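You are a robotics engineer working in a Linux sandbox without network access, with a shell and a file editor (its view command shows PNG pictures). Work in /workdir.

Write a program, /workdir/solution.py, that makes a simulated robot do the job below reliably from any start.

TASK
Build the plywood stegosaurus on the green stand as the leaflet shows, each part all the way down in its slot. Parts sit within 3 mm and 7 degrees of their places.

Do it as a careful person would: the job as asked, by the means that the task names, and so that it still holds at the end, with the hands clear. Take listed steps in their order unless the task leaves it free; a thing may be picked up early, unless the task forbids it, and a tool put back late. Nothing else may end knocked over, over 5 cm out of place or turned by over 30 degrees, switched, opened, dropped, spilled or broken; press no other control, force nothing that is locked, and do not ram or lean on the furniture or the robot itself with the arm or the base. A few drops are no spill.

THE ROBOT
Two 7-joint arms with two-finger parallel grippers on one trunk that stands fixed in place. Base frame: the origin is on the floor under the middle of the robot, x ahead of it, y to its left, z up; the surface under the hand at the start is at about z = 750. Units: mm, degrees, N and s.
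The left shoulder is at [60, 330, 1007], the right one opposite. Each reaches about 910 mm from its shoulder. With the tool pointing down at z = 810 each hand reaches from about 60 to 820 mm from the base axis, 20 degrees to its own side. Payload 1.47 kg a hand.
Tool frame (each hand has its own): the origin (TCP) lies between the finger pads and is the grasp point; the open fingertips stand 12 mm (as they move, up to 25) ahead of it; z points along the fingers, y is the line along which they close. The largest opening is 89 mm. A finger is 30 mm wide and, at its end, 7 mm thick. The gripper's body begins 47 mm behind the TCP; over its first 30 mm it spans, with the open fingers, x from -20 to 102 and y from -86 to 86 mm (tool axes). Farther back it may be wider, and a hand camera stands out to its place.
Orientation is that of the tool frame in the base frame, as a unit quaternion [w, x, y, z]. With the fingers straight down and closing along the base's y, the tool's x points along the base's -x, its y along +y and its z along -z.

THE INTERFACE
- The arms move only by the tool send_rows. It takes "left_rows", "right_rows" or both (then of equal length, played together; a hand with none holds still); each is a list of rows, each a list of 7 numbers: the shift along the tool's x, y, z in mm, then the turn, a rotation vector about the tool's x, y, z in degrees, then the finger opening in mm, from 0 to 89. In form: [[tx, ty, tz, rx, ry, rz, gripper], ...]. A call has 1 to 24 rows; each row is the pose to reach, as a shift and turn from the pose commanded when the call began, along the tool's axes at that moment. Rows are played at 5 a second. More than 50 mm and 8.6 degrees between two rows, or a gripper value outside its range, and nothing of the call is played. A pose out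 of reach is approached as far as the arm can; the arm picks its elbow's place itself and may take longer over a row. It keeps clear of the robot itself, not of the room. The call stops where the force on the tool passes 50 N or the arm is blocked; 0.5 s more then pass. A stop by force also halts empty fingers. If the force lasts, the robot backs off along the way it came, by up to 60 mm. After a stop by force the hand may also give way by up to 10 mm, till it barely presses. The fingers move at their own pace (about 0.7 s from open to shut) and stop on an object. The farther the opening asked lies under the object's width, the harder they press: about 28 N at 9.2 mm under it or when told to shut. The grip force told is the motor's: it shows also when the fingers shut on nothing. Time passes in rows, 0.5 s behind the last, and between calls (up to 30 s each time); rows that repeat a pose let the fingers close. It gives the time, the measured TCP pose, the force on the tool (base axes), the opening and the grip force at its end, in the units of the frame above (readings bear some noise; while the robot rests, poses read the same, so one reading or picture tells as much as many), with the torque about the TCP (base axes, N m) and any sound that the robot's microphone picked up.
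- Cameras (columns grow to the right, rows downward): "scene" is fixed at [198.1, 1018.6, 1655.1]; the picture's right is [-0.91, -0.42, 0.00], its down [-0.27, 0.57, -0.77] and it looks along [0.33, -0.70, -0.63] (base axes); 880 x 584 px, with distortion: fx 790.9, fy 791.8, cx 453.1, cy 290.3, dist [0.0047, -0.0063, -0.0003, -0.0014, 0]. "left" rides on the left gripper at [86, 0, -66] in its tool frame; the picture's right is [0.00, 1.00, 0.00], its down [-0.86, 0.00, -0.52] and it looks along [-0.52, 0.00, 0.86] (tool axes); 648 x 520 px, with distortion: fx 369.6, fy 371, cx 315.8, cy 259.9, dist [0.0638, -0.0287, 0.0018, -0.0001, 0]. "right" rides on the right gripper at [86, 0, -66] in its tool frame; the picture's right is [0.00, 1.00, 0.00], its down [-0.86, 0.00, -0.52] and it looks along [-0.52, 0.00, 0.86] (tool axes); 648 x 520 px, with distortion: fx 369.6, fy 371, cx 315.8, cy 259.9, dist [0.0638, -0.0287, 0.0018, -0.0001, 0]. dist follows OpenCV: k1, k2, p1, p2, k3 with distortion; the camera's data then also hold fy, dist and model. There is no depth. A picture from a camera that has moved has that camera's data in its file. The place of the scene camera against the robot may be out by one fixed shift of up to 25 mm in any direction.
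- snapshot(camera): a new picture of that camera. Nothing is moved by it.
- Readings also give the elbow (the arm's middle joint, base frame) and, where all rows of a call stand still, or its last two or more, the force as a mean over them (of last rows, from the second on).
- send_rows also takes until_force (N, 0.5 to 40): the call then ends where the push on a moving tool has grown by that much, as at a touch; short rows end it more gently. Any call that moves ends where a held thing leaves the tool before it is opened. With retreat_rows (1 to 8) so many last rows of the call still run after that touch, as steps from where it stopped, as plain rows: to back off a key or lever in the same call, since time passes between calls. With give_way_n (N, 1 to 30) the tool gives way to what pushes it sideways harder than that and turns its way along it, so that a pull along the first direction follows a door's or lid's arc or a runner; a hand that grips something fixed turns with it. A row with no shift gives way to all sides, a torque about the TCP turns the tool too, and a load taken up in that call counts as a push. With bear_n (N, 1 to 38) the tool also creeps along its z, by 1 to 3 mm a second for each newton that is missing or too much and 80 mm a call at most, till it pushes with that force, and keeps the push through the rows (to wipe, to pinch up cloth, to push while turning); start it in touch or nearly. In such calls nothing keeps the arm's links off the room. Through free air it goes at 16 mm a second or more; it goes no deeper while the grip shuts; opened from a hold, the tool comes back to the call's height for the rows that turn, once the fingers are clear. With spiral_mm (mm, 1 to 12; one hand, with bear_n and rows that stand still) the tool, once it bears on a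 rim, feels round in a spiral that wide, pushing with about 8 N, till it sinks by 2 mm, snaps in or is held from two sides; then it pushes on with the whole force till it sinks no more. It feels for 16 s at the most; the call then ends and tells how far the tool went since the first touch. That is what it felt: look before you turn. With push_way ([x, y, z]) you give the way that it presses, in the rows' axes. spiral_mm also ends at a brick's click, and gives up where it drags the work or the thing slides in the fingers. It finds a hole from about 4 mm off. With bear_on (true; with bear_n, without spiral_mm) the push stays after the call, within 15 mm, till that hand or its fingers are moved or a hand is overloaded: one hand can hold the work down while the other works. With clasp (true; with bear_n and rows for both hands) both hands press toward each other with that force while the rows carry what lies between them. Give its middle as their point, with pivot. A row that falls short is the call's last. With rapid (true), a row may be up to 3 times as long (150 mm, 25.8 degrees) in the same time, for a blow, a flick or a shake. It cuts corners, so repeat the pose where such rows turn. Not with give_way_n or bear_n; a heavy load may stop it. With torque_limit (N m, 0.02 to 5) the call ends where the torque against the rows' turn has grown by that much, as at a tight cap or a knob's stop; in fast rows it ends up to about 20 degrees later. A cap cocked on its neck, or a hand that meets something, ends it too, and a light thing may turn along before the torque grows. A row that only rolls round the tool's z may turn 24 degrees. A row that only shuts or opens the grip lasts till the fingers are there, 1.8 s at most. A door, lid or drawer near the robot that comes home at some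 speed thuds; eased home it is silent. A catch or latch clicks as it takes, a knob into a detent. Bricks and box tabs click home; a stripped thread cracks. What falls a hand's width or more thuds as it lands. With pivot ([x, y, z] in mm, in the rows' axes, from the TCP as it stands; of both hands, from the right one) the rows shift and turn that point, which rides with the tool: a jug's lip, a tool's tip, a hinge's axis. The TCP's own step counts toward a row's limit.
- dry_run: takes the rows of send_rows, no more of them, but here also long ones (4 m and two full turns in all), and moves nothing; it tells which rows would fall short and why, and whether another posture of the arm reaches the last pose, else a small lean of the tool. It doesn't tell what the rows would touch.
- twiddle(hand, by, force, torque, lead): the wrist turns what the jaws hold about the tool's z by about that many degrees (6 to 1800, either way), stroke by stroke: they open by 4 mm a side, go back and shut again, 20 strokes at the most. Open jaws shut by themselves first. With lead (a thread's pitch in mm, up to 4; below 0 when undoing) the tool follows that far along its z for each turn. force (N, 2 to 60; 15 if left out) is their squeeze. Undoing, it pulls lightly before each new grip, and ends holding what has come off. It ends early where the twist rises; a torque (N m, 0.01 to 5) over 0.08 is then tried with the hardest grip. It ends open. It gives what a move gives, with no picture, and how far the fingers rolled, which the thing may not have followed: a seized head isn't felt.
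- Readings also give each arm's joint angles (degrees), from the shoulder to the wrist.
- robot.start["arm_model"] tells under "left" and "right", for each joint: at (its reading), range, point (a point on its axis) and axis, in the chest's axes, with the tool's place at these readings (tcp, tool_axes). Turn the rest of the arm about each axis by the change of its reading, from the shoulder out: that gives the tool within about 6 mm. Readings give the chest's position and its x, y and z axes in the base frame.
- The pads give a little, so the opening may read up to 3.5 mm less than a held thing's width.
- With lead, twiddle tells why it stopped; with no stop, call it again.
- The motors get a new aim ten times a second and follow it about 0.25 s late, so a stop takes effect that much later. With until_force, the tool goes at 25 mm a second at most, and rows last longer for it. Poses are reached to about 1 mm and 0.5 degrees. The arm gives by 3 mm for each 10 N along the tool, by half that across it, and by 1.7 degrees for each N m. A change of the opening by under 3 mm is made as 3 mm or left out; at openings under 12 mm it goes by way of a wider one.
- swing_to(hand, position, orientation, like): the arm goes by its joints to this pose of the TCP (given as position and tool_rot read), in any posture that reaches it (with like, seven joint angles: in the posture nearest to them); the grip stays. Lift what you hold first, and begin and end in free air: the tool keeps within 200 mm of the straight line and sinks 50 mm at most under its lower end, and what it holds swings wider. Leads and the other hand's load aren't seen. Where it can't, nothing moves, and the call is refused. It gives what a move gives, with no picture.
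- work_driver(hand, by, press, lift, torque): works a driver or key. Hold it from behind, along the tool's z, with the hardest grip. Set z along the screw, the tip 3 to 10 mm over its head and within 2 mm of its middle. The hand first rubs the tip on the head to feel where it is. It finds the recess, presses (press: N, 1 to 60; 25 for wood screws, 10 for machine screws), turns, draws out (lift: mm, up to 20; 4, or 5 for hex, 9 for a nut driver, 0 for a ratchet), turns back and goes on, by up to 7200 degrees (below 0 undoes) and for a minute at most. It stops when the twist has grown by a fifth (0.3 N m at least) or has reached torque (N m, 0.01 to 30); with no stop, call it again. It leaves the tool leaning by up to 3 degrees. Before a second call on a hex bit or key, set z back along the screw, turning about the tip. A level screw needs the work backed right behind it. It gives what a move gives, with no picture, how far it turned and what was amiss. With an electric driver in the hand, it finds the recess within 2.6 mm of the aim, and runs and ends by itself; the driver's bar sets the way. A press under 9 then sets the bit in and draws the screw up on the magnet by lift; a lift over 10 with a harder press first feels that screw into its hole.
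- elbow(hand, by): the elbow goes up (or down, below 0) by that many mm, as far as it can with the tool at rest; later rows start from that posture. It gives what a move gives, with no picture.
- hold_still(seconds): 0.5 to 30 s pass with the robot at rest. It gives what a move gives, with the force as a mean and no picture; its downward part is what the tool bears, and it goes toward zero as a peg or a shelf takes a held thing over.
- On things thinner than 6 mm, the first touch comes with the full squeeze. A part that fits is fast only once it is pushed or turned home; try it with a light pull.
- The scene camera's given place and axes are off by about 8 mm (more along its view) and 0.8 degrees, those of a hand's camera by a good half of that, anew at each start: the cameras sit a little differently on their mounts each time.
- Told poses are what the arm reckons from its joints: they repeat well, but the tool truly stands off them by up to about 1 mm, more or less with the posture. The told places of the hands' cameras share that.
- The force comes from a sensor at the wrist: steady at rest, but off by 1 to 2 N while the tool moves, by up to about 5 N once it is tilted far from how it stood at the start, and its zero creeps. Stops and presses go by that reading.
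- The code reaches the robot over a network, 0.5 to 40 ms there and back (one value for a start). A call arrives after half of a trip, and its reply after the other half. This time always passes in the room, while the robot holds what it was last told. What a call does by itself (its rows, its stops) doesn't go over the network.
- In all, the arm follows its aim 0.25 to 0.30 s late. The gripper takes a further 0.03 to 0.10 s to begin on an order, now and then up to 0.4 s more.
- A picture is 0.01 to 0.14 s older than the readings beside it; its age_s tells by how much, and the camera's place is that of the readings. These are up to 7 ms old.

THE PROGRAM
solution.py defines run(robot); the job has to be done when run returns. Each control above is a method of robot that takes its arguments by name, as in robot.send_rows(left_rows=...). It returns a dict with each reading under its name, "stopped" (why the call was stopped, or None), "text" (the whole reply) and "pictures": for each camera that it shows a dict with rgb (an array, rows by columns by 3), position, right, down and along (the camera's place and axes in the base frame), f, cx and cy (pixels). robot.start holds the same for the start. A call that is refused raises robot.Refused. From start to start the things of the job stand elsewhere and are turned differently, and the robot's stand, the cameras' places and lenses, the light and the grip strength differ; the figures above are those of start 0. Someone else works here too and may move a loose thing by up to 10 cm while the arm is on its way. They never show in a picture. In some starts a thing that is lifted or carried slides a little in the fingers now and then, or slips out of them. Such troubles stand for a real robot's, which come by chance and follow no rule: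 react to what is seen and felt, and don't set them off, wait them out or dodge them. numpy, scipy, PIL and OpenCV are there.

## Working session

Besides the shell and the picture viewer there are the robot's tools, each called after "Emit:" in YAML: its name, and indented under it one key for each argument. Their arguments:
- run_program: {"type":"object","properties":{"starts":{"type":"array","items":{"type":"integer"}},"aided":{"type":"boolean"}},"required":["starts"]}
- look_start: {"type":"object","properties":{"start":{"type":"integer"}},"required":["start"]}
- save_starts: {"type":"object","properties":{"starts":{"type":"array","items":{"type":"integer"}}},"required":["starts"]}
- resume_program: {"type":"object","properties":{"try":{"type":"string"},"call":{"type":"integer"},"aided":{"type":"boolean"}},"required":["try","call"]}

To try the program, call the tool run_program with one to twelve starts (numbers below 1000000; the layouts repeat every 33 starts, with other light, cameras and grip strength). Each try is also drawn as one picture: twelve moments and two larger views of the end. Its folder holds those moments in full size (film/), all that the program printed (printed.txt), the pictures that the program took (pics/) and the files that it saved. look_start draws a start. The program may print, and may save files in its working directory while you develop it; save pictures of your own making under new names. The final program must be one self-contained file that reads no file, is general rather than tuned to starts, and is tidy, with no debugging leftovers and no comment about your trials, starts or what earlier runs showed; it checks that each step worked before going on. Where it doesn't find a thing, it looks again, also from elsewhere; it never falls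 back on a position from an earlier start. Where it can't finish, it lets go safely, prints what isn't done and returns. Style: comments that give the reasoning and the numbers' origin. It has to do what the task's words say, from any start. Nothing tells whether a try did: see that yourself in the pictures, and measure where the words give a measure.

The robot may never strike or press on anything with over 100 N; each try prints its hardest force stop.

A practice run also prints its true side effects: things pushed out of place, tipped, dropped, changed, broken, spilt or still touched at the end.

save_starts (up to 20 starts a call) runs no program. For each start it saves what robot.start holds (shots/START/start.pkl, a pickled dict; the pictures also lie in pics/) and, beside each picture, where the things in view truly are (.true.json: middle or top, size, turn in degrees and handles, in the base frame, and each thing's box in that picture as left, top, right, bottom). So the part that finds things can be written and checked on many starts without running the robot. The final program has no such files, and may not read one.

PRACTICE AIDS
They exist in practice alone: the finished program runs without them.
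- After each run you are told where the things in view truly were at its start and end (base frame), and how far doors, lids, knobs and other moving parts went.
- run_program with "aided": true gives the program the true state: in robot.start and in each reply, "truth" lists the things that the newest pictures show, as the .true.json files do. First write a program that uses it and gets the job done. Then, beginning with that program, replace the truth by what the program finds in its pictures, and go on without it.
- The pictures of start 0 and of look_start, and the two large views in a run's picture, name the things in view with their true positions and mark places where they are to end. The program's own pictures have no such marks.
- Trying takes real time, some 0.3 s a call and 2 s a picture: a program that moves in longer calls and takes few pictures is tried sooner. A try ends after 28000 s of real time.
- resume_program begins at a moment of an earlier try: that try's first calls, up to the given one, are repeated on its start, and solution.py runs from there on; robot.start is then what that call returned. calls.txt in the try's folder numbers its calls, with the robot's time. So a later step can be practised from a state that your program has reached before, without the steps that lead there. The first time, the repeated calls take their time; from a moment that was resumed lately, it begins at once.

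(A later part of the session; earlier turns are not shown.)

```bash
cd /workdir && dev/build.sh dev/harness.py dev/dump.py dev/e6.py dev/e8.py && cat src/70_handling.py
```

```text
2644 solution.py


# ----------------------------------------------------------------------------------------------
# Taking a part, handing it over and laying it down
# ----------------------------------------------------------------------------------------------

# How far a part may be off (mm along, degrees about its x, y and z) ...
IN_RACK = (3, 0.3, 0.1, 2, 0.1, 0.5)  # in a groove
IN_HAND = (3, 0.5, 3, 0.4, 3, 0.4)  # between the pads, by its faces
BY_RIM = (3, 2, 3, 5, 5, 5)  # between the pads, by its rim
IN_SLOT = (0.5, 0.5, 0.5, 1, 1, 1)  # in the model, since it was last seen
JUST_SET = (1, 1, 4, 2, 3, 2)  # in the model, when it is first seen there
STAND_OFF = 95.0  # from here on the hands may come closer to each other than on the way


def face_on(arm, pose, aways, elevations, slants):
    """Choices of view onto the face of an upright part, from the arm's own side first."""
    toward = np.sign(carry(inverse(pose), arm.chain.shoulder)[1])
    choices = [(abs(slant) / 20 + 2 * (side < 0) + high + far + 5 * (roll == 0),
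                (away, heading(pose) + 90 * toward * side + slant, elevation, roll))
               for far, away in enumerate(aways) for high, elevation in enumerate(elevations)
               for side in (1, -1) for size in slants for slant in {size, -size} for roll in (180, 0)]
    return [choice for _, choice in sorted(choices)]


def sight(bench, arm, part):
    """Make sure of a part that should stand in a rack or in the model."""
    root = part.lineage()[-1]
    upper = part.dots[part.dots[:, 2] > 0.4 * part.corners[:, 2].max()][::5]
    view = bench.look_at(arm, carry(part.pose, upper), face_on(arm, part.pose, (230, 290), (48, 58, 68), (0, 25, 50)))
    if not bench.check(root, view):
        raise Failed(f"the {root.name} had to be found anew")
    leeway = JUST_SET if root is bench.stand else IN_RACK
    fit = Fit([view], bench.family(root), bench.things, {root: on_table(1, 0.3), part: leeway})
    if fit.matched(part) < 0.3:
        fit.undo()
        bench.lose(part)
        raise Failed(f"the {part.name} isn't where it should be")


def take(bench, part, seat):
    """Pick a part up from wherever it is; the arm that then holds it."""
    arms = bench.nearest_arms(part.middle)
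    if part.parent is None:
        search(bench, part)
    else:
        sight(bench, arms[0], part)
    for planner, arm in itertools.product((direct_grip, first_grip), bench.nearest_arms(part.middle)):
        plan = planner(bench, arm, part, seat)
        if plan:
            pick(bench, arm, part, *plan)
            return arm
    for arm in arms:
        arm.tried = []
    if part.parent is None:
        nudge(bench, part)
    raise Failed(f"there was no way to grip the {part.name}")


def ways_into_the_open(bench, part):
    """Level directions in which 50 mm take a loose part into the open and into reach; best first."""
    dots = carry(part.pose, part.dots)
    crowd = np.vstack([carry(body.pose, body.dots) for body in bench.obstacles if body is not part])
    crowd = crowd[crowd[:, 2] > dots[:, 2].min() + 2]  # what it lies on isn't in its way
    nearest, overhead, rated = KDTree(crowd).query, KDTree(crowd[:, :2]).query, []
    for way in (turn(z=bearing)[:3, 0] for bearing in range(0, 360, 20)):
        end = part.middle + 50 * way
        knocks = sum((nearest(dots + mm * way)[0] < 2).sum() for mm in range(5, 51, 5))
        room = np.minimum(overhead((dots + 50 * way)[:, :2])[0], 40).mean()
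        far = min(np.hypot(*(end - arm.chain.shoulder)[:2]) for arm in bench.arms.values())
        if end[0] > NEAREST_X + 30:
            rated.append((knocks / 5 - room + max(far - 650, 0) / 2, way))
    return [way for _, way in sorted(rated, key=lambda each: each[0])]


def pokes(bench, arm, part, way):
    """Pairs of poses between which the shut fingertips would push on the part's rim, 1 mm off the ground."""
    dots, others = carry(part.pose, part.dots), [body for body in bench.obstacles if body is not part]
    own, rest = (Space(arm, things).around(part.middle).opened(0) for things in ([part], others))
    along, across = ((dots - dots.mean(0)) @ axis for axis in (way, np.cross(UP, way)))
    lanes = (np.flatnonzero(np.abs(across - off) < 3) for off in (0, 10, -10, 20, -20))
    spots = [dots[lane[along[lane].argmin()]] for lane in lanes if len(lane)]
    for spot, lean, bearing, back in itertools.product(spots, (0, 30, 50, 62), range(0, 360, 45), (5, 10, 18)):
        tool = turn(z=bearing) @ turn(y=lean) @ DOWN
        corners = carry(tool, own.corners)
        tip = corners[corners[:, 2] < corners[:, 2].min() + 0.1].mean(0)
        tool = shift(*(np.r_[spot[:2], max(spot[2] - 4, dots[:, 2].min() + 1.2)] - back * way - tip)) @ tool

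        def clear(pose):
            return rest.to_things(shift(z=1.5) @ pose, 5) > 2

        coming = [tool @ shift(z=-mm) for mm in (0, 30, 70)]
        if all(own.hand_distance(pose, own.dots) > 1.5 and clear(pose) for pose in coming):
            going = list(itertools.takewhile(clear, (shift(*(mm * way)) @ tool for mm in range(5, back + 55, 5))))
            if 5 * len(going) > back + 15 and reaches(arm, coming[-1], tool, going[-1]):
                yield tool, going[-1]


def nudge(bench, part):
    """Push a part that can't be gripped to where it may be. A fingertip on top would only slide."""
    plans = ((arm, *poke) for way in ways_into_the_open(bench, part)[:9] for arm in bench.nearest_arms(part.middle)
             for poke in itertools.islice(pokes(bench, arm, part, way), 2))
    for arm, first, last in itertools.islice(plans, 6):
        arm.set_fingers(0)
        if travel(arm, lambda: [first @ shift(z=-70)], bench.obstacles):
            feel_to(arm, first, (4,))
            arm.move(last, speed=25, until_force=10)
            part.local = shift(*(arm.pose[:2, 3] - first[:2, 3])) @ part.local
            arm.move(first, first @ shift(z=-70), speed=60)
            return


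def pick(bench, arm, part, grip, lean):
    root, tool = part.lineage()[-1], coming_in(arm, part, grip, lean)
    way, space = way_out(tool), Space(arm, bench.obstacles).opened(WIDE_OPEN)
    rise = rise_over(part, grip)
    while space.to_things(shift(*(way * rise)) @ tool) < 8 and can_lift(arm, tool, rise + 5):
        rise += 5
    above = shift(*(way * rise))

    # A last look from just above: nothing may have been shifted while the hand was on its way.
    arm.tried.append(tool)
    bench.go(arm, above @ tool)
    arm.set_fingers(WIDE_OPEN)
    if root is part:
        recheck(bench, part, arm.look())
    elif not bench.check(root, arm.look(), slack=3):
        raise Failed(f"the {root.name} had to be found anew")
    tool, taken = coming_in(arm, part, grip, lean), leaned(arm, part, lean) @ grip.tool

    arm.set_fingers(grip.width + WAY_IN)
    arm.move(shift(*(way * (rise - 8))) @ tool, until_force=8)
    if feel_to(arm, tool, (5, 7)) < 2.5:
        arm.move(*[taken] * (lean > 0), speed=40)
        arm.set_fingers(0)
    if abs(arm.gap - grip.width) > 3 + 0.15 * grip.width:
        arm.set_fingers(grip.width + WAY_IN)
        arm.move(above @ tool, speed=100)
        bench.lose(part)
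        raise Failed(f"the fingers missed the {part.name}")

    # The backbone has no play in its holder, which a lean tips up: both are drawn in, by 40 mm at
    # the most, till they stand upright within reach.
    if root is bench.racks["holder"] and lean > 2:
        upright = part.pose @ grip.tool
        inward = unit((upright[:3, 2] - tool[:3, 2]) * (1, 1, 0))
        drawn = next((mm for mm in range(10, 40, 5) if can_lift(arm, shift(*(mm * inward)) @ upright, 40)), 40)
        root.local = shift(*(drawn * inward)) @ root.local
        taken = part.pose @ grip.tool
        arm.move(taken, speed=20)
    bench.lose(part)
    arm.hold(part, grip.tool)
    arm.move(shift(*(15 * (UP if root is part else way_out(taken)))) @ taken, speed=40)


def feel_to(arm, goal, forces):
    """Creep to the goal, trying with each of these forces in turn; how many mm short it stays."""
    for force in forces:
        if arm.move(goal, speed=25, until_force=force):
            break
    return distance(arm.pose, goal)[0]


def fit_held(arm, views, scene, bodies=(), free=()):
    """Fit the held part in the hand, along with other things; whether it is there.

    If it has slid in the fingers, the fit is begun from other places in its own plane too. Views
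    that see it edge on tell too little of that, and may only refine what is known.
    """
    part, eyes = arm.held, np.array([view.enter()[:3, 3] for view in views])
    faced = np.abs(unit(eyes - part.middle) @ part.pose[:3, 1]).max() > 0.25
    leeway = np.array(IN_HAND if abs(part.local[1, 1]) > 0.9 else BY_RIM) / (1 if faced else 3)
    part.parent = next((view.tool for view in views if view.mount is arm.mount), arm.tool)
    free = {**dict(free), **{view.tool: VIEW_LEEWAY for view in views}, part: leeway}
    fit = Fit(views, [*bodies, part], scene, free, (10, 6, 3, 2))
    if faced and fit.count(part)[1] > 30 and fit.matched(part) < 0.5:
        best, pad = (fit.matched(part) + 0.15, part.local), shift(*carry(inverse(fit.before[-1]), (0, 0, 15)))
        for x, z, angle in itertools.product((0, 7, -7), (0, -7, -14), (0, 14, -14, 28, -28)):
            part.local = fit.before[-1] @ pad @ shift(x, 0, z) @ turn(y=angle) @ inverse(pad)
            trial = Fit(views, [part], scene, {part: 2 * leeway}, (9, 5, 2), spacing=5)
            best = max(best, (trial.matched(part), part.local), key=lambda result: result[0])
        part.local = best[1]
        fit = Fit(views, [*bodies, part], scene, free, (4, 2))
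    there = not fit.lacks(part)
    part.parent = arm.tool
    return there


def meetings(bench, giver, grip):
    """Poses of the held part in which both hands get at it with ease, pointing down and at each other."""
    part, arms = giver.held, (giver, giver.other)
    first, second = inverse(part.local)[:3, 2], grip.tool[:3, 2]
    across = unit(first - second) * np.sign(giver.chain.shoulder[1])
    down = unit(np.cross(np.cross(across, first + second + 0.05 * grip.tool[:3, 0]), across))
    level = inverse(from_axes(grip.tips[:3, 3], [np.cross(across, down), -across, -down]))
    spaces = [Space(arm, [body for body in bench.obstacles if body is not part]) for arm in arms]
    # Behind the model first, where there is bare table below.
    for x, roll, yaw, pitch in itertools.product((WORK_X + 130, WORK_X + 60), (0, 20, -20), (0, 25, -25), (-20, -50)):
        pose = shift(x, WORK_Y, TABLE + 270) @ turn(z=yaw) @ turn(y=pitch) @ turn(x=roll) @ level
        tools, links = (pose @ inverse(part.local), pose @ grip.tool), []
        for arm, space, tool in zip(arms, spaces, tools):
            postures = [arm.chain.solve(tool @ shift(z=back)) for back in (-STAND_OFF, 15)]
            if (any(joints is None or arm.chain.ease(joints) < 15 for joints in postures)
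                    or np.abs(postures[0] - postures[1]).max() > 60 or space.to_things(tool) < ROOM + 10):
                break
            links.append(link_points(arm.chain, postures[1]))
        if len(links) == 2 and cdist(*links).min() > 2 * LINK_RADIUS + ROOM_BETWEEN_HANDS:
            yield pose


def meet(bench, giver, seat):
    """Bring both hands together for a hand-over; the grip that the other hand is to take."""
    part, taker = giver.held, giver.other
    grips = Takers(bench, taker, part, seat).beside(inverse(part.local), giver.gap, 2.5)
    plans = ((grip, pose) for grip in itertools.islice(grips, 10)
             for pose in itertools.islice(meetings(bench, giver, grip), 2))
    for grip, pose in itertools.islice(plans, 6):
        giver.reserved = []
        if travel(giver, lambda: [pose @ inverse(part.local)], bench.obstacles):
            giver.reserve()
            if travel(taker, lambda: [part.pose @ grip.tool @ shift(z=-STAND_OFF)], bench.obstacles):
                return grip
    giver.reserved = []
    lay_down(bench, giver)
    raise Failed(f"the {part.name} can't be handed over as it is held")


def hand_over(bench, giver, seat):
    """The other hand takes the part with a grip that suits its seat; that arm."""
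    part, taker = giver.held, giver.other
    bench.go(taker, resting_pose(taker))
    taker.set_fingers(thickness(part) + 2 * WAY_IN)
    giver.move(raised(giver, giver.pose, max(CROSSING - giver.pose[2, 3], 0)))
    fit_held(giver, [giver.look()], bench.things)
    grip = meet(bench, giver, seat)
    for back in (45, 30):
        taker.move(part.pose @ grip.tool @ shift(z=-back), speed=80, until_force=8)
        fit_held(giver, [giver.look(), taker.look()], bench.things)
    taker.set_fingers(grip.width + WAY_IN)
    if feel_to(taker, part.pose @ grip.tool, (5,)) < 2.5:
        taker.set_fingers(0)
    if abs(taker.gap - grip.width) > 3:
        taker.set_fingers(grip.width + WAY_IN)
        taker.move(part.pose @ grip.tool @ shift(z=-STAND_OFF), speed=100)
        raise Failed(f"the {taker.side} hand missed the {part.name}")
    taker.hold(giver.let_go(), grip.tool)
    giver.set_fingers(min(giver.gap + WAY_OUT, WIDE_OPEN))
    giver.move(giver.pose @ shift(z=-15), speed=40)
    giver.move(giver.pose @ shift(z=15 - STAND_OFF))
    giver.reserved = []
    taker.reserve()
    go_to_rest(giver, bench.obstacles)
    taker.reserved = []
    return taker


def lay_down(bench, arm):
    """Put the held part on the bare table, as flat as the grip allows."""
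    part, space = arm.held, Space(arm, bench.obstacles)
    slant = 45 if abs(part.local[1, 1]) > 0.9 else 0
    side = np.sign(arm.chain.shoulder[1])
    spots = itertools.product(range(400, 700, 40), side * np.arange(-120, 440, 40))
    for (x, y), yaw in itertools.product(sorted(spots, key=lambda spot: np.hypot(*(arm.pose[:2, 3] - spot))),
                                         (180, 90, -90)):
        tool = turn(z=yaw) @ DOWN @ turn(x=slant)
        tool = shift(x, y, TABLE + 1 - carry(tool, space.corners)[:, 2].min()) @ tool
        above = shift(z=25) @ tool
        if (space.hand_distance(tool, space.dots) > 45 and can_lower(arm, tool)
                and travel(arm, lambda: [above], bench.obstacles)):
            feel_to(arm, tool, (4,))
            arm.let_go()
            arm.set_fingers(min(arm.gap + 2 * WAY_IN, WIDE_OPEN))
            arm.move(arm.pose @ shift(z=-40), shift(z=40) @ arm.pose @ shift(z=-40), speed=80)
            return
    raise Failed(f"there is no room to lay the {part.name} down")
```

Emit:
resume_program:
  try: "020_start9"
  call: 466

```text
start 9: the program ran to its end; ended at 1010 s after 203 calls; force stops 0; side effects: none; picture: runs/030_start9/film.png
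truly, at the start (base frame, mm): model stand middle [510.0, 80.0, 760.0], turned 109.0 degrees; hind leg frame middle [698.0, 542.0, 815.0], turned 6.0 degrees; foreleg frame middle [707.0, 463.0, 808.0], turned 6.0 degrees; short rib middle [528.0, 404.0, 787.0], turned 6.0 degrees; small back plate middle [519.0, -172.0, 779.0], turned -107.0 degrees; small back plate middle [545.0, -263.0, 779.0], turned -107.0 degrees; plain rib middle [607.0, 533.0, 790.0], turned 6.0 degrees; long rib middle [703.0, 503.0, 796.0], turned 6.0 degrees; large back plate middle [497.0, -249.0, 784.0], turned -107.0 degrees; large back plate middle [615.0, -201.0, 784.0], turned -107.0 degrees; plain rib middle [711.0, 423.0, 790.0], turned 6.0 degrees; short rib middle [611.0, 493.0, 787.0], turned 6.0 degrees; small back plate middle [567.0, -186.0, 779.0], turned -107.0 degrees; small back plate middle [592.0, -277.0, 779.0], turned -107.0 degrees; wide bone ring middle [524.0, 444.0, 777.0], turned 6.0 degrees; wide bone ring middle [619.0, 413.0, 777.0], turned 6.0 degrees
truly, at the end (base frame, mm): model stand middle [423.0, 117.0, 760.0], turned -88.0 degrees; hind leg frame middle [420.0, 201.0, 817.0], turned 2.0 degrees; foreleg frame middle [427.0, 33.0, 810.0], turned 2.0 degrees; short rib middle [528.0, 404.0, 787.0], turned 6.0 degrees; small back plate middle [519.0, -172.0, 779.0], turned -107.0 degrees; small back plate middle [545.0, -263.0, 779.0], turned -107.0 degrees; plain rib middle [607.0, 533.0, 790.0], turned 6.0 degrees; long rib middle [424.0, 117.0, 853.0], turned 3.0 degrees; large back plate middle [497.0, -249.0, 784.0], turned -107.0 degrees; large back plate middle [615.0, -201.0, 784.0], turned -107.0 degrees; plain rib middle [425.0, 89.0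, 853.0], turned 2.0 degrees; short rib middle [611.0, 493.0, 787.0], turned 6.0 degrees; small back plate middle [567.0, -186.0, 779.0], turned -107.0 degrees; small back plate middle [592.0, -277.0, 779.0], turned -107.0 degrees; wide bone ring middle [524.0, 444.0, 777.0], turned 6.0 degrees; wide bone ring middle [619.0, 413.0, 777.0], turned 6.0 degrees
[('plain rib', np.True_)]
real 303 cpu 70
```

```bash
cd /workdir && cut -c1-200 runs/030_start9/log.txt | head -80
```

```text
[0 0s] STEP plain rib
[24 702s]     fit seek 5 plain rib [ 418.12   35.54  772.69   89.85   -0.07 -178.36] m 0.95 n474
[24 702s]     fit seek 5 plain rib [418.1   35.54 772.71 -89.88   0.06   1.59] m 0.95 n474
[24 702s]     fit seek 5 plain rib [ 418.15   35.55  772.68   89.83   -0.06 -178.3 ] m 0.95 n475
[24 702s]     fit seek 5 plain rib [418.07  35.54 772.72 -89.89   0.06   1.54] m 0.95 n473
[24 702s]   search plain rib [ 418.15   35.55  772.68   89.83   -0.06 -178.3 ] n [ 0. -0.  1.] mid [417.18  68.23 772.77] cpu 8.0
[24 702s]   direct_grip left None cpu 0.0
[24 702s]   direct_grip right None cpu 0.0
[24 702s]   first_grip left None cpu 2.5
[24 702s]   first_grip right None cpu 2.5
[31 735s]   nudge  cpu 4.3
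[31 735s] TROUBLE there was no way to grip the plain rib; trying again
[56 769s]     fit seek 5 plain rib [ 445.38   36.47  772.76   89.92   -0.01 -177.34] m 0.96 n512
[56 769s]     fit seek 5 plain rib [ 445.41   36.47  772.77   89.94    0.   -177.28] m 0.96 n512
[56 769s]     fit seek 5 plain rib [445.4   36.47 772.72 -89.87   0.02   2.69] m 0.96 n512
[56 769s]     fit seek 5 plain rib [445.32  36.47 772.75 -89.92   0.03   2.55] m 0.96 n512
[56 769s]     fit seek 5 plain rib [424.19  46.87 758.98 -77.94   4.15 -44.76] m 0.46 n124
[56 769s]   search plain rib [445.4   36.47 772.72 -89.87   0.02   2.69] n [-0.  0. -1.] mid [443.86  69.14 772.8 ] cpu 8.3
[56 769s]   direct_grip left None cpu 0.0
[56 769s]   direct_grip right None cpu 0.0
[56 769s]   first_grip left None cpu 2.6
[56 769s]   first_grip right None cpu 2.6
[61 800s]   feel_to short 1.5704087528069444 [ 0.3  0.3 -1. ]
[63 804s]   nudge  cpu 4.2
[63 804s] TROUBLE there was no way to grip the plain rib; trying again
[88 840s]     fit seek 5 plain rib [460.3   38.21 772.72 -89.85  -0.04  -0.89] m 0.94 n515
[88 840s]     fit seek 5 plain rib [460.33  38.21 772.72  89.86   0.03 179.16] m 0.94 n515
[88 840s]     fit seek 5 plain rib [ 469.85   40.75  767.25   85.58    6.14 -156.42] m 0.27 n320
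[88 840s]   search plain rib [460.3   38.21 772.72 -89.85  -0.04  -0.89] n [ 0.  0. -1.] mid [460.81  70.91 772.8 ] cpu 7.8
[88 840s]   direct_grip left None cpu 0.0
[88 840s]   direct_grip right None cpu 0.0
[88 840s]   first_grip left None cpu 2.6
[88 840s]   first_grip right None cpu 2.6
[95 872s]   nudge  cpu 3.8
[95 872s] TROUBLE there was no way to grip the plain rib; trying again
[118 897s]     fit seek 5 plain rib [494.23  43.18 772.65 -89.89  -0.25  28.98] m 0.96 n495
[118 897s]   search plain rib [494.23  43.18 772.65 -89.89  -0.25  28.98] n [ 0.  0. -1.] mid [478.38  71.78 772.71] cpu 7.3
[118 897s]   direct_grip left None cpu 0.0
[118 897s]   direct_grip right None cpu 0.0
[118 897s]   first_grip left [-1.65 -5.3  51.85] z[-0.48  0.87  0.13] x[-0.84 -0.5   0.22] w31 lean 0 cpu 2.6
[123 912s]     fit recheck 1 plain rib [ 0.23 -0.19  0.06 -0.34  0.08  0.37] m 0.97 n297
[128 917s]   pick gap 31.2 cpu 0.2
[133 922s]     fit fit_held 1 plain rib [ 0.21 -0.1   0.15 -0.03 -0.27 -0.21] m 0.95 n147
[141 936s]     fit fit_held 2 plain rib [ 0.03  0.05  0.02  0.02 -0.06 -0.01] m 0.86 n189
[146 940s]     fit fit_held 2 plain rib [-0.02 -0.04  0.    0.02  0.    0.06] m 0.87 n194
[154 950s]   hand_over right 5.1 cpu 2.0
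[165 967s]     fit fit_held 1 plain rib [ 1.02  0.01 -1.37 -0.05 -0.02 -0.02] m 0.82 n98
[171 972s]     fit fit_held 2 plain rib [ 0.68 -0.02  1.38  0.   -0.01  0.05] m 0.85 n88
[178 981s]     fit fit_held 2 plain rib [ 0.03 -0.    0.1   0.   -0.06 -0.01] m 0.80 n75
[178 981s]   home [ 0.18 -0.32  0.4  -0.13  0.02 -0.12] [0.6 0.3 0.6]
[184 986s]     fit release 2 plain rib [ 0.21 -0.12  0.44  0.04 -0.05 -0.05] m 0.87 n87
[184 986s] DONE plain rib [ 0.21 -0.12  0.44  0.04 -0.05 -0.05] [425.32  89.25 820.4    0.12  -0.08   2.27]
[203 1010s]     fit inspect 4 backbone [-0.18  0.08 -0.39 -0.02 -0.05 -0.01] m 0.90 n774
[203 1010s] INSPECT 0.4/0.1 0.7/0.1 0.6/0.1 0.2/0.2 0.7/0.1 66.2/90.0 159.7/90.0 59.7/90.0 129.6/90.0 31.8/90.0 56.0/90.0 173.5/90.0 122.5/90.0 99.3/89.7 76.6/90.0 79.6/89.9 42.6/89.9 42.7/89.9 48.2/9
```

Emit:
resume_program:
  try: "020_start13"
  call: 1296

```text
start 13: the program ran to its end; ended at 2055 s after 141 calls; force stops 0; side effects: none; picture: runs/031_start13/film.png
truly, at the start (base frame, mm): model stand middle [487.0, 70.0, 760.0], turned -173.0 degrees; hind leg frame middle [698.0, 473.0, 815.0], turned 1.0 degrees; foreleg frame middle [700.0, 393.0, 808.0], turned 1.0 degrees; short rib middle [517.0, 349.0, 787.0], turned 1.0 degrees; small back plate middle [592.0, -253.0, 779.0], turned -85.0 degrees; small back plate middle [648.0, -329.0, 779.0], turned -85.0 degrees; plain rib middle [606.0, 471.0, 790.0], turned 1.0 degrees; long rib middle [699.0, 433.0, 796.0], turned 1.0 degrees; large back plate middle [599.0, -333.0, 784.0], turned -85.0 degrees; large back plate middle [692.0, -245.0, 784.0], turned -85.0 degrees; plain rib middle [701.0, 353.0, 790.0], turned 1.0 degrees; short rib middle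 [607.0, 431.0, 787.0], turned 1.0 degrees; small back plate middle [642.0, -249.0, 779.0], turned -85.0 degrees; small back plate middle [698.0, -325.0, 779.0], turned -85.0 degrees; wide bone ring middle [516.0, 389.0, 777.0], turned 1.0 degrees; wide bone ring middle [609.0, 351.0, 777.0], turned 1.0 degrees
truly, at the end (base frame, mm): model stand middle [437.0, 38.0, 760.0], turned -94.0 degrees; hind leg frame middle [443.0, 121.0, 817.0], turned -4.0 degrees; foreleg frame middle [432.0, -46.0, 810.0], turned -4.0 degrees; short rib middle [689.0, 235.0, 757.0], turned -97.0 degrees; small back plate middle [592.0, -253.0, 779.0], turned -85.0 degrees; small back plate middle [648.0, -329.0, 779.0], turned -85.0 degrees; plain rib middle [716.0, 425.0, 769.0], turned 169.0 degrees; long rib middle [437.0, 38.0, 853.0], turned 176.0 degrees; large back plate middle [599.0, -333.0, 784.0], turned -85.0 degrees; large back plate middle [692.0, -245.0, 784.0], turned -85.0 degrees; plain rib middle [435.0, 10.0, 853.0], turned -4.0 degrees; short rib middle [718.0, 210.0, 757.0], turned -132.0 degrees; small back plate middle [642.0, -249.0, 779.0], turned -85.0 degrees; small back plate middle [698.0, -325.0, 779.0], turned -85.0 degrees; wide bone ring middle [445.0, 153.0, 849.0], turned 1.0 degrees; wide bone ring middle [429.0, -76.0, 829.0], turned -4.0 degrees
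[('spikes', np.True_)]
real 188 cpu 31
```

```bash
cd /workdir && cut -c1-160 runs/031_start13/log.txt | grep -v "fit seek" | head -60
```

```text
[0 0s] STEP spikes
[22 1874s]   search spikes [464.94 256.32 752.46  89.94  -0.13   7.36] n [-0.  0.  1.] mid [468.09 231.92 752.49] cpu 9.3
[22 1874s]   direct_grip left None cpu 0.0
[22 1874s]   direct_grip right None cpu 0.0
[22 1874s]   first_grip left None cpu 1.4
[22 1874s]   first_grip right None cpu 1.4
[33 1911s]   nudge  cpu 0.9
[33 1911s] TROUBLE there was no way to grip the spikes; trying again
[58 1940s]   search spikes [518.54 248.13 752.52  89.98  -0.05 -28.48] n [-0.  0.  1.] mid [506.8  226.5  752.53] cpu 8.2
[58 1940s]   direct_grip left None cpu 0.0
[58 1940s]   direct_grip right None cpu 0.0
[58 1940s]   first_grip left [-0.  -2.2 -3. ] z[ 0. -1.  0.] x[-0. -0. -1.] w23 lean 0 cpu 0.7
[63 1956s]     fit recheck 1 spikes [ 0.02  0.48 -0.02  0.07  0.01  0.33] m 0.88 n138
[68 1962s]   pick gap 23.6 cpu 0.2
[72 1966s]     fit fit_held 1 spikes [ 0.25  0.78 -0.39 -0.34 -0.78 -0.39] m 0.87 n67
[80 1978s]     fit fit_held 2 spikes [ 0.02 -0.49  0.39 -0.29 -0.09 -0.39] m 0.75 n103
[85 1981s]     fit fit_held 2 spikes [ 0.04 -0.12  0.08  0.29  0.21 -0.03] m 0.72 n90
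[93 1991s]   hand_over right 5.1 cpu 1.2
[100 2003s]     fit fit_held 1 spikes [-0.49  0.01  0.68  0.    0.27 -0.01] m 0.69 n25
[106 2007s]     fit fit_held 2 spikes [ 0.24  0.3   0.01 -0.03 -0.03 -0.03] m 0.76 n54
[110 2014s]     fit tipped 1 backbone [-0.75 -0.1   0.18 -0.17 -0.01 -0.09] m 0.60 n32
[110 2014s]   dip -0.1
[115 2018s]     fit fit_held 2 spikes [ 0.   -0.02  0.03  0.02  0.41  0.03] m 0.81 n37
[115 2018s]   home [ 0.04  0.26  0.3   0.13  0.05 -0.  ] [-0.6 -0.5  0.1]
[121 2023s]     fit release 2 spikes [ 0.13  0.14 -0.06 -0.13 -0.3  -0.12] m 0.90 n119
[121 2023s] DONE spikes [ 0.13  0.14 -0.06 -0.13 -0.3  -0.12] [450.3  235.72 837.19  -0.03   0.13  -4.21]
[141 2055s]     fit inspect 4 backbone [ 0.34  0.78 -0.09  0.24 -0.08  0.24] m 0.83 n487
[141 2055s] INSPECT 0.3/0.1 0.3/0.2 0.3/0.2 0.1/0.3 0.7/0.1 942.4/86.4 899.8/85.9 960.1/86.1 0.2/0.3 1002.0/86.4 1023.6/85.8 0.4/0.3 0.4/0.4 99.3/90.0 76.8/90.0
```

```bash
cd /workdir && cat src/10_geometry.py src/20_shapes.py src/25_kit.py
```

```text
import contextlib
import copy
import functools
import heapq
import itertools

import cv2
import numpy as np
from scipy import ndimage
from scipy.spatial import KDTree
from scipy.spatial.distance import cdist
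from scipy.spatial.transform import Rotation

# ----------------------------------------------------------------------------------------------
# Poses: 4 x 4 matrices, in mm and degrees
# ----------------------------------------------------------------------------------------------


def shift(x=0.0, y=0.0, z=0.0):
    pose = np.eye(4)
    pose[:3, 3] = x, y, z
    return pose


def turn(x=0.0, y=0.0, z=0.0):
    """The pose that turns by this rotation vector."""
    pose = np.eye(4)
    pose[:3, :3] = cv2.Rodrigues(np.radians([float(x), float(y), float(z)]))[0]
    return pose


def inverse(pose):
    back = np.eye(4)
    back[:3, :3] = pose[:3, :3].T
    back[:3, 3] = -pose[:3, :3].T @ pose[:3, 3]
    return back


def carry(pose, points):
    """Points given in a frame, as seen from the frame in which its pose is given."""
    return np.asarray(points, float) @ pose[:3, :3].T + pose[:3, 3]


def from_step(step):
    """The pose for six numbers: a shift, then a rotation vector."""
    return shift(*step[:3]) @ turn(*step[3:6])


def to_step(pose):
    return np.r_[pose[:3, 3], Rotation.from_matrix(pose[:3, :3]).as_rotvec(degrees=True)]


def from_axes(position, axes):
    """The pose with these three axes, which are squared up as they come rounded."""
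    left, _, right = np.linalg.svd(np.array(axes, float).T)
    pose = shift(*position)
    pose[:3, :3] = left @ right
    return pose


def unit(vectors):
    vectors = np.asarray(vectors, float)
    return vectors / np.maximum(np.linalg.norm(vectors, axis=-1, keepdims=True), 1e-12)


def wrap(angle):
    return (angle + 180.0) % 360.0 - 180.0


def heading(pose):
    """Where the pose's x axis points, seen from above."""
    return np.degrees(np.arctan2(pose[1, 0], pose[0, 0]))


def distance(a, b):
    """How far two poses are apart, in mm and in degrees."""
    step = to_step(inverse(a) @ b)
    return np.linalg.norm(step[:3]), np.linalg.norm(step[3:])


# ----------------------------------------------------------------------------------------------
# Shapes: everything on the table is made of flat slabs
# ----------------------------------------------------------------------------------------------

# Colours of level, lit surfaces, as multiples of the grey table top's red, green and blue.
PAINTS = {
    "table": (1.0, 1.0, 1.0),
    "wood": (1.49, 1.28, 0.96),
    "edge": (0.68, 0.52, 0.41),
    "rack": (0.59, 0.48, 0.40),
    "green": (0.72, 0.90, 0.57),
    "label": (1.45, 1.35, 1.05),
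    "paper": (2.0, 1.9, 1.7),
    "hole": (0.22, 0.28, 0.18),
    "eye": (0.36, 0.27, 0.21),
    "red": (1.30, 0.52, 0.42),
    "orange": (1.40, 0.80, 0.37),
    "yellow": (1.45, 1.15, 0.44),
    "hand": (0.25, 0.25, 0.25),
}
PAINT = {name: number for number, name in enumerate(PAINTS)}
LOG_PAINTS = np.log(np.array(list(PAINTS.values())))

# A slab's outline lies in the first two axes of its own frame and its thickness along the third.
LEVEL = np.eye(4)  # outline in the body's x and y
UPRIGHT = turn(x=90)  # outline in the body's x and z
ACROSS = turn(z=90) @ turn(x=90)  # outline in the body's y and z


def cross2(a, b):
    return a[..., 0] * b[..., 1] - a[..., 1] * b[..., 0]


def rectangle(x0, x1, y0, y1):
    return [(x0, y0), (x1, y0), (x1, y1), (x0, y1)]


def mirrored(half):
    """The whole outline of a symmetrical part from its right half."""
    return list(half) + [(-x, z) for x, z in reversed(half) if x != 0]


class Slab:
    """An outline with a thickness. With none it is a mark on a surface: a label, an eye."""

    def __init__(self, outline, low, high, frame, face, side=None):
        outline = np.array(outline, float)
        if cross2(outline, np.roll(outline, -1, 0)).sum() < 0:
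            outline = outline[::-1]
        self.outline, self.low, self.high, self.frame = outline, low, high, frame
        self.face, self.side = PAINT[face], PAINT[side or face]
        self.runs = np.roll(outline, -1, 0) - outline
        self.outward = unit(self.runs[:, ::-1] * (1, -1))
        self.least = np.r_[outline.min(0), low] - 0.01
        self.most = np.r_[outline.max(0), high] + 0.01

    def corners(self):
        return carry(self.frame, [(*xy, w) for w in (self.low, self.high) for xy in self.outline])

    def rim(self, spacing):
        """Points along the outline."""
        counts = np.ceil(np.linalg.norm(self.runs, axis=1) / spacing).astype(int)
        return np.array([start + run * k / n for start, run, n in zip(self.outline, self.runs, counts)
                         for k in range(n)])

    def grid(self, spacing):
        """Points all over the inside of the outline."""
        points = np.mgrid[self.least[0] + spacing / 2:self.most[0]:spacing,
                          self.least[1] + spacing / 2:self.most[1]:spacing].reshape(2, -1).T
        return points[self.covers(points)]

    def lifted(self, points, levels):
        """Points of the outline's plane at these levels of the thickness, in the body's frame."""
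        return carry(self.frame, np.vstack([np.c_[points, np.full(len(points), w)] for w in levels]))

    def dots(self):
        """Points all over the surface, too close for a fingertip to get between them."""
        walls = np.unique(np.linspace(self.low, self.high, int((self.high - self.low) / 10) + 2))
        return np.vstack([self.lifted(self.rim(4), walls), self.lifted(self.grid(6.5), {self.low, self.high})])

    def edges_facing(self, eye):
        """Both ends of every edge of a face that is turned to the eye (slab's frame)."""
        lit = ((eye[:2] - self.outline) * self.outward).sum(1) > 0
        rims = [np.c_[self.outline, np.full(len(lit), w)] for w in (self.low, self.high)]
        starts, ends = [], []
        for rim, seen in zip(rims, (eye[2] < self.low, eye[2] > self.high)):
            keep = np.full(len(lit), seen) | (lit & (self.high > self.low))
            starts.append(rim[keep])
            ends.append(np.roll(rim, -1, 0)[keep])
        keep = (lit | np.roll(lit, 1)) & (self.high > self.low)
        return np.vstack(starts + [rims[0][keep]]), np.vstack(ends + [rims[1][keep]])

    def covers(self, points):
        """Whether the outline encloses these points."""
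        above = self.outline[:, 1] > points[:, 1:2]
        spans = above != np.roll(above, -1, 1)
        left = cross2(self.runs, points[:, None, :2] - self.outline) * self.runs[:, 1] > 0
        return (spans & left).sum(1) % 2 == 1

    def hit(self, eye, rays):
        """The rays that meet the slab, how far along, the paint and the normal there."""
        rays = np.where(np.abs(rays) < 1e-9, 1e-9, rays)
        a, b = (self.least - eye) / rays, (self.most - eye) / rays
        enter, leave = np.minimum(a, b).max(1), np.maximum(a, b).min(1)
        near = np.flatnonzero((leave > enter) & (leave > 0))
        rays = rays[near]
        far = np.full(len(near), np.inf)
        paint, normal = np.full(len(near), self.face), np.zeros((len(near), 3))
        if len(near) and not self.low <= eye[2] <= self.high:
            upper = eye[2] > self.high
            along = ((self.high if upper else self.low) - eye[2]) / rays[:, 2]
            far = np.where((along > 0) & self.covers(eye + rays * along[:, None]), along, np.inf)
            normal[:, 2] = 1 if upper else -1
        lit = np.flatnonzero(((eye[:2] - self.outline) * self.outward).sum(1) > 0)
        if len(near) and len(lit) and self.high > self.low:
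            offset, flat = self.outline[lit] - eye[:2], rays[:, None, :2]
            slant = cross2(flat, self.runs[lit]) + 1e-12
            along, share = cross2(offset, self.runs[lit]) / slant, cross2(offset, flat) / slant
            depth = eye[2] + along * rays[:, 2:]
            along[(along <= 0) | (share < 0) | (share > 1)
                  | (depth < self.low) | (depth > self.high)] = np.inf
            wall = along.min(1) < far
            far[wall], paint[wall] = along.min(1)[wall], self.side
            normal[wall] = np.c_[self.outward[lit[along.argmin(1)[wall]]], np.zeros(wall.sum())]
        return near, far, paint, normal


def box(x0, x1, y0, y1, z0, z1, paint):
    return Slab(rectangle(x0, x1, y0, y1), z0, z1, LEVEL, paint)


class Body:
    """A rigid thing. Its pose is kept relative to what it rests on or is held by."""

    def __init__(self, name, slabs=(), parent=None, local=np.eye(4)):
        self.name, self.slabs, self.parent, self.local = name, list(slabs), parent, local.copy()

    @property
    def pose(self):
        return self.local if self.parent is None else self.parent.pose @ self.local

    def put(self, pose, parent=None):
        self.parent = parent
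        self.local = pose.copy() if parent is None else inverse(parent.pose) @ pose

    def lineage(self):
        return [self] + (self.parent.lineage() if self.parent else [])

    def corners(self):
        return np.vstack([slab.corners() for slab in self.slabs])

    def dots(self):
        return np.vstack([slab.dots() for slab in self.slabs])

    @property
    def middle(self):
        return carry(self.pose, (self.corners.min(0) + self.corners.max(0)) / 2)


def cast(eye, rays, bodies):
    """What each ray meets first: distance, number of the body (or -1), paint and normal."""
    far, owner = np.full(len(rays), np.inf), np.full(len(rays), -1)
    paint, normal = np.full(len(rays), PAINT["table"]), np.tile([0.0, 0.0, 1.0], (len(rays), 1))
    for number, body in enumerate(bodies):
        pose = body.pose
        for slab in body.slabs:
            frame = pose @ slab.frame
            near, along, colour, facing = slab.hit(carry(inverse(frame), eye), rays @ frame[:3, :3])
            first = along < far[near]
            near = near[first]
            far[near], owner[near], paint[near] = along[first], number, colour[first]
            normal[near] = facing[first] @ frame[:3, :3].T
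    return far, owner, paint, normal




# ----------------------------------------------------------------------------------------------
# The kit. All sizes were measured by fitting outlines to close pictures of the parts.
# A part's frame: x across its face, y through its thickness, z up, origin in the middle of its foot.
# ----------------------------------------------------------------------------------------------

TABLE = 750.0
PLY = 5.0
SLOT = 2.75  # half the width of every slot
MOUTH = 4.25  # half its width at the lead-in, which is 2.6 deep


def foot_slot(mouth, depth):
    """The right half of a slot that is open downward, from its ceiling to its mouth."""
    return [(0, mouth + depth), (SLOT, mouth + depth), (SLOT, mouth + 2.6), (MOUTH, mouth)]


def plate_notch(top):
    """The notch 14 mm beside a rib's middle that takes a back plate, and the rib's crown."""
    return [(16.75, top - 4.8), (16.75, top - 13), (11.25, top - 13), (11.25, top - 2.9),
            (9.75, top - 0.5), (0, top)]


def leg(apart, crotch, hip, top):
    """A leg frame whose 12 mm tabs stand this far from its middle."""
    return [(0, crotch), (apart - 11, crotch - 4.5), (apart - 4, crotch / 2), (apart - 6, 11),
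            (apart - 6, 1), (apart - 5, 0), (apart + 5, 0), (apart + 6, 1), (apart + 6, 11),
            (apart + 9, 13), (apart + 6, crotch / 2), (hip, crotch + 8), (hip - 3, top - 14),
            (hip - 11, top), (MOUTH, top), (SLOT, top - 2.6), (SLOT, top - 14), (0, top - 14)]


HALF_OUTLINES = {
    "hind leg": leg(23, 60.5, 30, 115),
    "foreleg": leg(16, 52.3, 24, 101),
    "long rib": foot_slot(43.1, 11.1) + [(18.1, 42.7), (21.1, 21.1), (19.1, 0), (25.6, 0),
                                         (30.1, 27.9), (29.8, 56.2), (27, 65.9), (20.9, 72.5),
                                         (18.1, 73.6)] + plate_notch(76.4),
    "plain rib": foot_slot(34.1, 11.1) + [(16.1, 33.7), (19.1, 16.8), (17.1, 0), (23.6, 0),
                                          (28.1, 22.1), (27.8, 47), (25.1, 55.9), (19.4, 61.9),
                                          (10.9, 64.8), (0, 65.4)],
    "short rib": foot_slot(25.1, 11.1) + [(14.1, 24.7), (17.1, 12.1), (15.1, 0), (21.6, 0),
                                          (26.1, 17), (25.8, 38.1), (23.5, 47.9),
                                          (17.9, 54.8)] + plate_notch(58.4),
    "wide ring": foot_slot(12, 11.1) + [(8.5, 11.7), (11.6, 5.8), (9.7, 0), (15.6, 0), (20.1, 9),
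                                        (19.8, 23.1), (18, 30.9), (14, 36.1), (8, 38.7), (0, 39.3)],
    "narrow ring": foot_slot(6.1, 11.1) + [(5.4, 5.9), (8.7, 2.7), (6.6, 0), (10.8, 0), (15.1, 5.8),
                                           (14.9, 17), (13.4, 23.9), (10.4, 28.5), (5.9, 30.8),
                                           (0, 31.3)],
    "spikes": foot_slot(0, 10.1) + [(11, 0), (12, 14.1), (26.1, 48.1), (24.6, 49.2), (4, 22.1),
                                    (0, 21.2)],
    "large plate": foot_slot(0, 10.1) + [(12, 0), (23, 22), (22, 31.2), (2, 52), (0, 52)],
    "small plate": foot_slot(0, 10.1) + [(12, 0), (20, 17.8), (19, 25.2), (2, 42), (0, 42)],
}
FACE_PAINTS = {"spikes": "yellow", "large plate": "red", "small plate": "orange"}

# The backbone from tail to neck: x, its upper and its lower edge. Notches go half way through.
SPINE = np.array([(-218, 38, 34), (-198, 40, 22), (-172, 39, 19), (-145, 41.8, 19.8),
                  (-116, 50, 24), (-84, 60, 30), (-40, 67, 37), (0, 68, 38), (40, 62, 32),
                  (84, 46, 16), (114, 29, 5), (140, 18, 0), (160, 16, 0)], float)
NOTCHES = (-198, -172, -144, -116, -56, -28, 0, 28, 56, 114)
LEGS_AT = 84  # the two notches in the lower edge, and the holes in the stand
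PEG_AT = 152

# The skull's origin is in the mouth of its socket.
SKULL_OUTLINE = [(-14, 0), (30.7, 0), (37.6, 3), (36.6, 9), (20.7, 16), (6.3, 24), (-8, 24), (-15, 16)]
SKULL_THICKNESS = 15.7


def notch_floor(x):
    return np.interp(x, SPINE[:, 0], SPINE[:, 1:].mean(1))


def spine_edge(column, notches):
    """The upper (column 1) or lower (column 2) edge of the backbone with its notches cut in."""
    inward = -2.6 if column == 1 else 2.6
    points = [(x, z) for x, z in SPINE[:, [0, column]] if min(abs(x - n) for n in notches) > MOUTH]
    for n in notches:
        rim = np.interp(n + np.array([-MOUTH, -SLOT, SLOT, MOUTH]), SPINE[:, 0], SPINE[:, column])
        first = sum(x < n for x, _ in points)
        points[first:first] = [(n - MOUTH, rim[0]), (n - SLOT, rim[1] + inward),
                               (n - SLOT, notch_floor(n)), (n + SLOT, notch_floor(n)),
                               (n + SLOT, rim[2] + inward), (n + MOUTH, rim[3])]
    return points


def arc(x, y, radius, angles):
    return [(x + radius * np.cos(a), y + radius * np.sin(a)) for a in np.radians(angles)]


def part_slabs(kind):
    if kind == "backbone":
        outline = spine_edge(2, (-LEGS_AT, LEGS_AT)) + spine_edge(1, NOTCHES)[::-1]
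        peg = [(PEG_AT + x, z) for x, z in ((-6, 17.4), (6, 16.2), (6, 29), (4.5, 32), (-4.5, 32), (-6, 29))]
        return [Slab(outline, -PLY / 2, PLY / 2, UPRIGHT, "wood", "edge"),
                Slab(peg, -PLY / 2, PLY / 2, UPRIGHT, "edge")]
    if kind == "skull":
        half, eye = SKULL_THICKNESS / 2, arc(9.3, 15.7, 3.4, range(0, 360, 45))
        return [Slab(SKULL_OUTLINE, -half, half, UPRIGHT, "wood", "edge")] + [
            Slab(eye, side, side, UPRIGHT, "eye") for side in (-half - 0.1, half + 0.1)]
    return [Slab(mirrored(HALF_OUTLINES[kind]), -PLY / 2, PLY / 2, UPRIGHT,
                 FACE_PAINTS.get(kind, "wood"), "edge")]


def stand_slabs():
    """The stand's frame: x toward the head, origin under its middle. The label is at -y."""
    outline = []
    for quarter, (x, y) in enumerate(((105, 25), (-105, 25), (-105, -25), (105, -25))):
        outline += arc(x, y, 30, 90 * quarter + np.arange(0, 91, 18))
    holes = [rectangle(x - SLOT, x + SLOT, side * y - 6.25, side * y + 6.25)
             for x, y in ((-LEGS_AT, 23), (LEGS_AT, 16)) for side in (-1, 1)]
    return [Slab(outline, 0, 20, LEVEL, "green"),
            Slab(rectangle(-45, 45, -50, -36), 20.1, 20.1, LEVEL, "label")] + [
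        Slab(hole, 20.1, 20.1, LEVEL, "hole") for hole in holes]


def rack_slabs(length, width, grooves):
    """A base 8 mm thick with a pair of rails along x for each groove (its y and its half width)."""
    slabs = [box(-length / 2, length / 2, -width / 2, width / 2, 0, 8, "rack")]
    for y, half in grooves:
        for inner in (y + half, y - half - 4.7):
            slabs.append(box(5 - length / 2, length / 2 - 5, inner, inner + 4.7, 8, 17, "rack"))
    return slabs


def holder_slabs():
    return [box(-110, 110, -30, 30, 0, 8, "rack")] + [
        box(x - 2.4, x + 2.4, -14, 14, 8, top, "rack") for x, top in ((-LEGS_AT, 65), (LEGS_AT, 51))]


def leaflet_slabs(margin=0):
    """An A3 board that leans back by 30 degrees; the origin is under the middle of its lower edge."""
    return [Slab(rectangle(-210 - margin, 210 + margin, 0, 297), 0, 0, shift(z=5.5) @ turn(x=60), "paper")]


# How the kit comes laid out: each rack's shape, and its parts with their x, y and z in it.
RACKS = {
    "bone rack": (rack_slabs(270, 160, [(y, 2.9) for y in (-60, -20, 20, 60)]),
                  [(kind, x, y, 8) for y, row in ((-60, ("short rib", "wide ring", "plain rib")),
                                                  (-20, ("wide ring", "spikes", "foreleg")),
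                                                  (20, ("narrow ring", "short rib", "long rib")),
                                                  (60, ("spikes", "plain rib", "hind leg")))
                   for x, kind in zip((-92, 0, 92), row)]),
    "plate rack": (rack_slabs(160, 220, [(70, 2.9), (20, 2.9), (-30, 2.9), (-80, 8.4)]),
                   [("large plate", -40, 70, 8), ("small plate", 40, 70, 8),
                    ("small plate", -40, 20, 8), ("small plate", 40, 20, 8),
                    ("small plate", -40, -30, 8), ("large plate", 40, -30, 8)]),
    "holder": (holder_slabs(), [("backbone", 0, 0, 12)]),
}

LEG_FOOT = 10.0  # the height of the holes' floors
SPINE_BASE = LEG_FOOT + 101 - notch_floor(-LEGS_AT)  # the hind leg's notch ends 101 above its foot


def slot_ceiling(kind):
    return HALF_OUTLINES[kind][0][1]


def leaflet_steps():
    """The build in the leaflet's order: each part, the step that it goes on, and its seat there."""
    steps = [("hind leg", None, shift(-LEGS_AT, 0, LEG_FOOT) @ turn(z=90)),
             ("foreleg", None, shift(LEGS_AT, 0, LEG_FOOT) @ turn(z=90)),
             ("backbone", None, shift(z=SPINE_BASE))]
    for kind, places in (("long rib", [0]), ("plain rib", [28, -28]), ("short rib", [56, -56]),
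                         ("wide ring", [114, -116]), ("narrow ring", [-144]), ("spikes", [-172, -198])):
        steps += [(kind, 2, shift(x, 0, notch_floor(x) - slot_ceiling(kind)) @ turn(z=90)) for x in places]
    for kind, rib in (("large plate", 3), ("small plate", 6), ("small plate", 7)):
        floor = HALF_OUTLINES[steps[rib][0]][-1][1] - 13
        steps += [(kind, rib, shift(x, 0, floor - slot_ceiling(kind)) @ turn(z=90)) for x in (14, -14)]
    return steps + [("skull", 2, shift(PEG_AT, 0, 19))]
```

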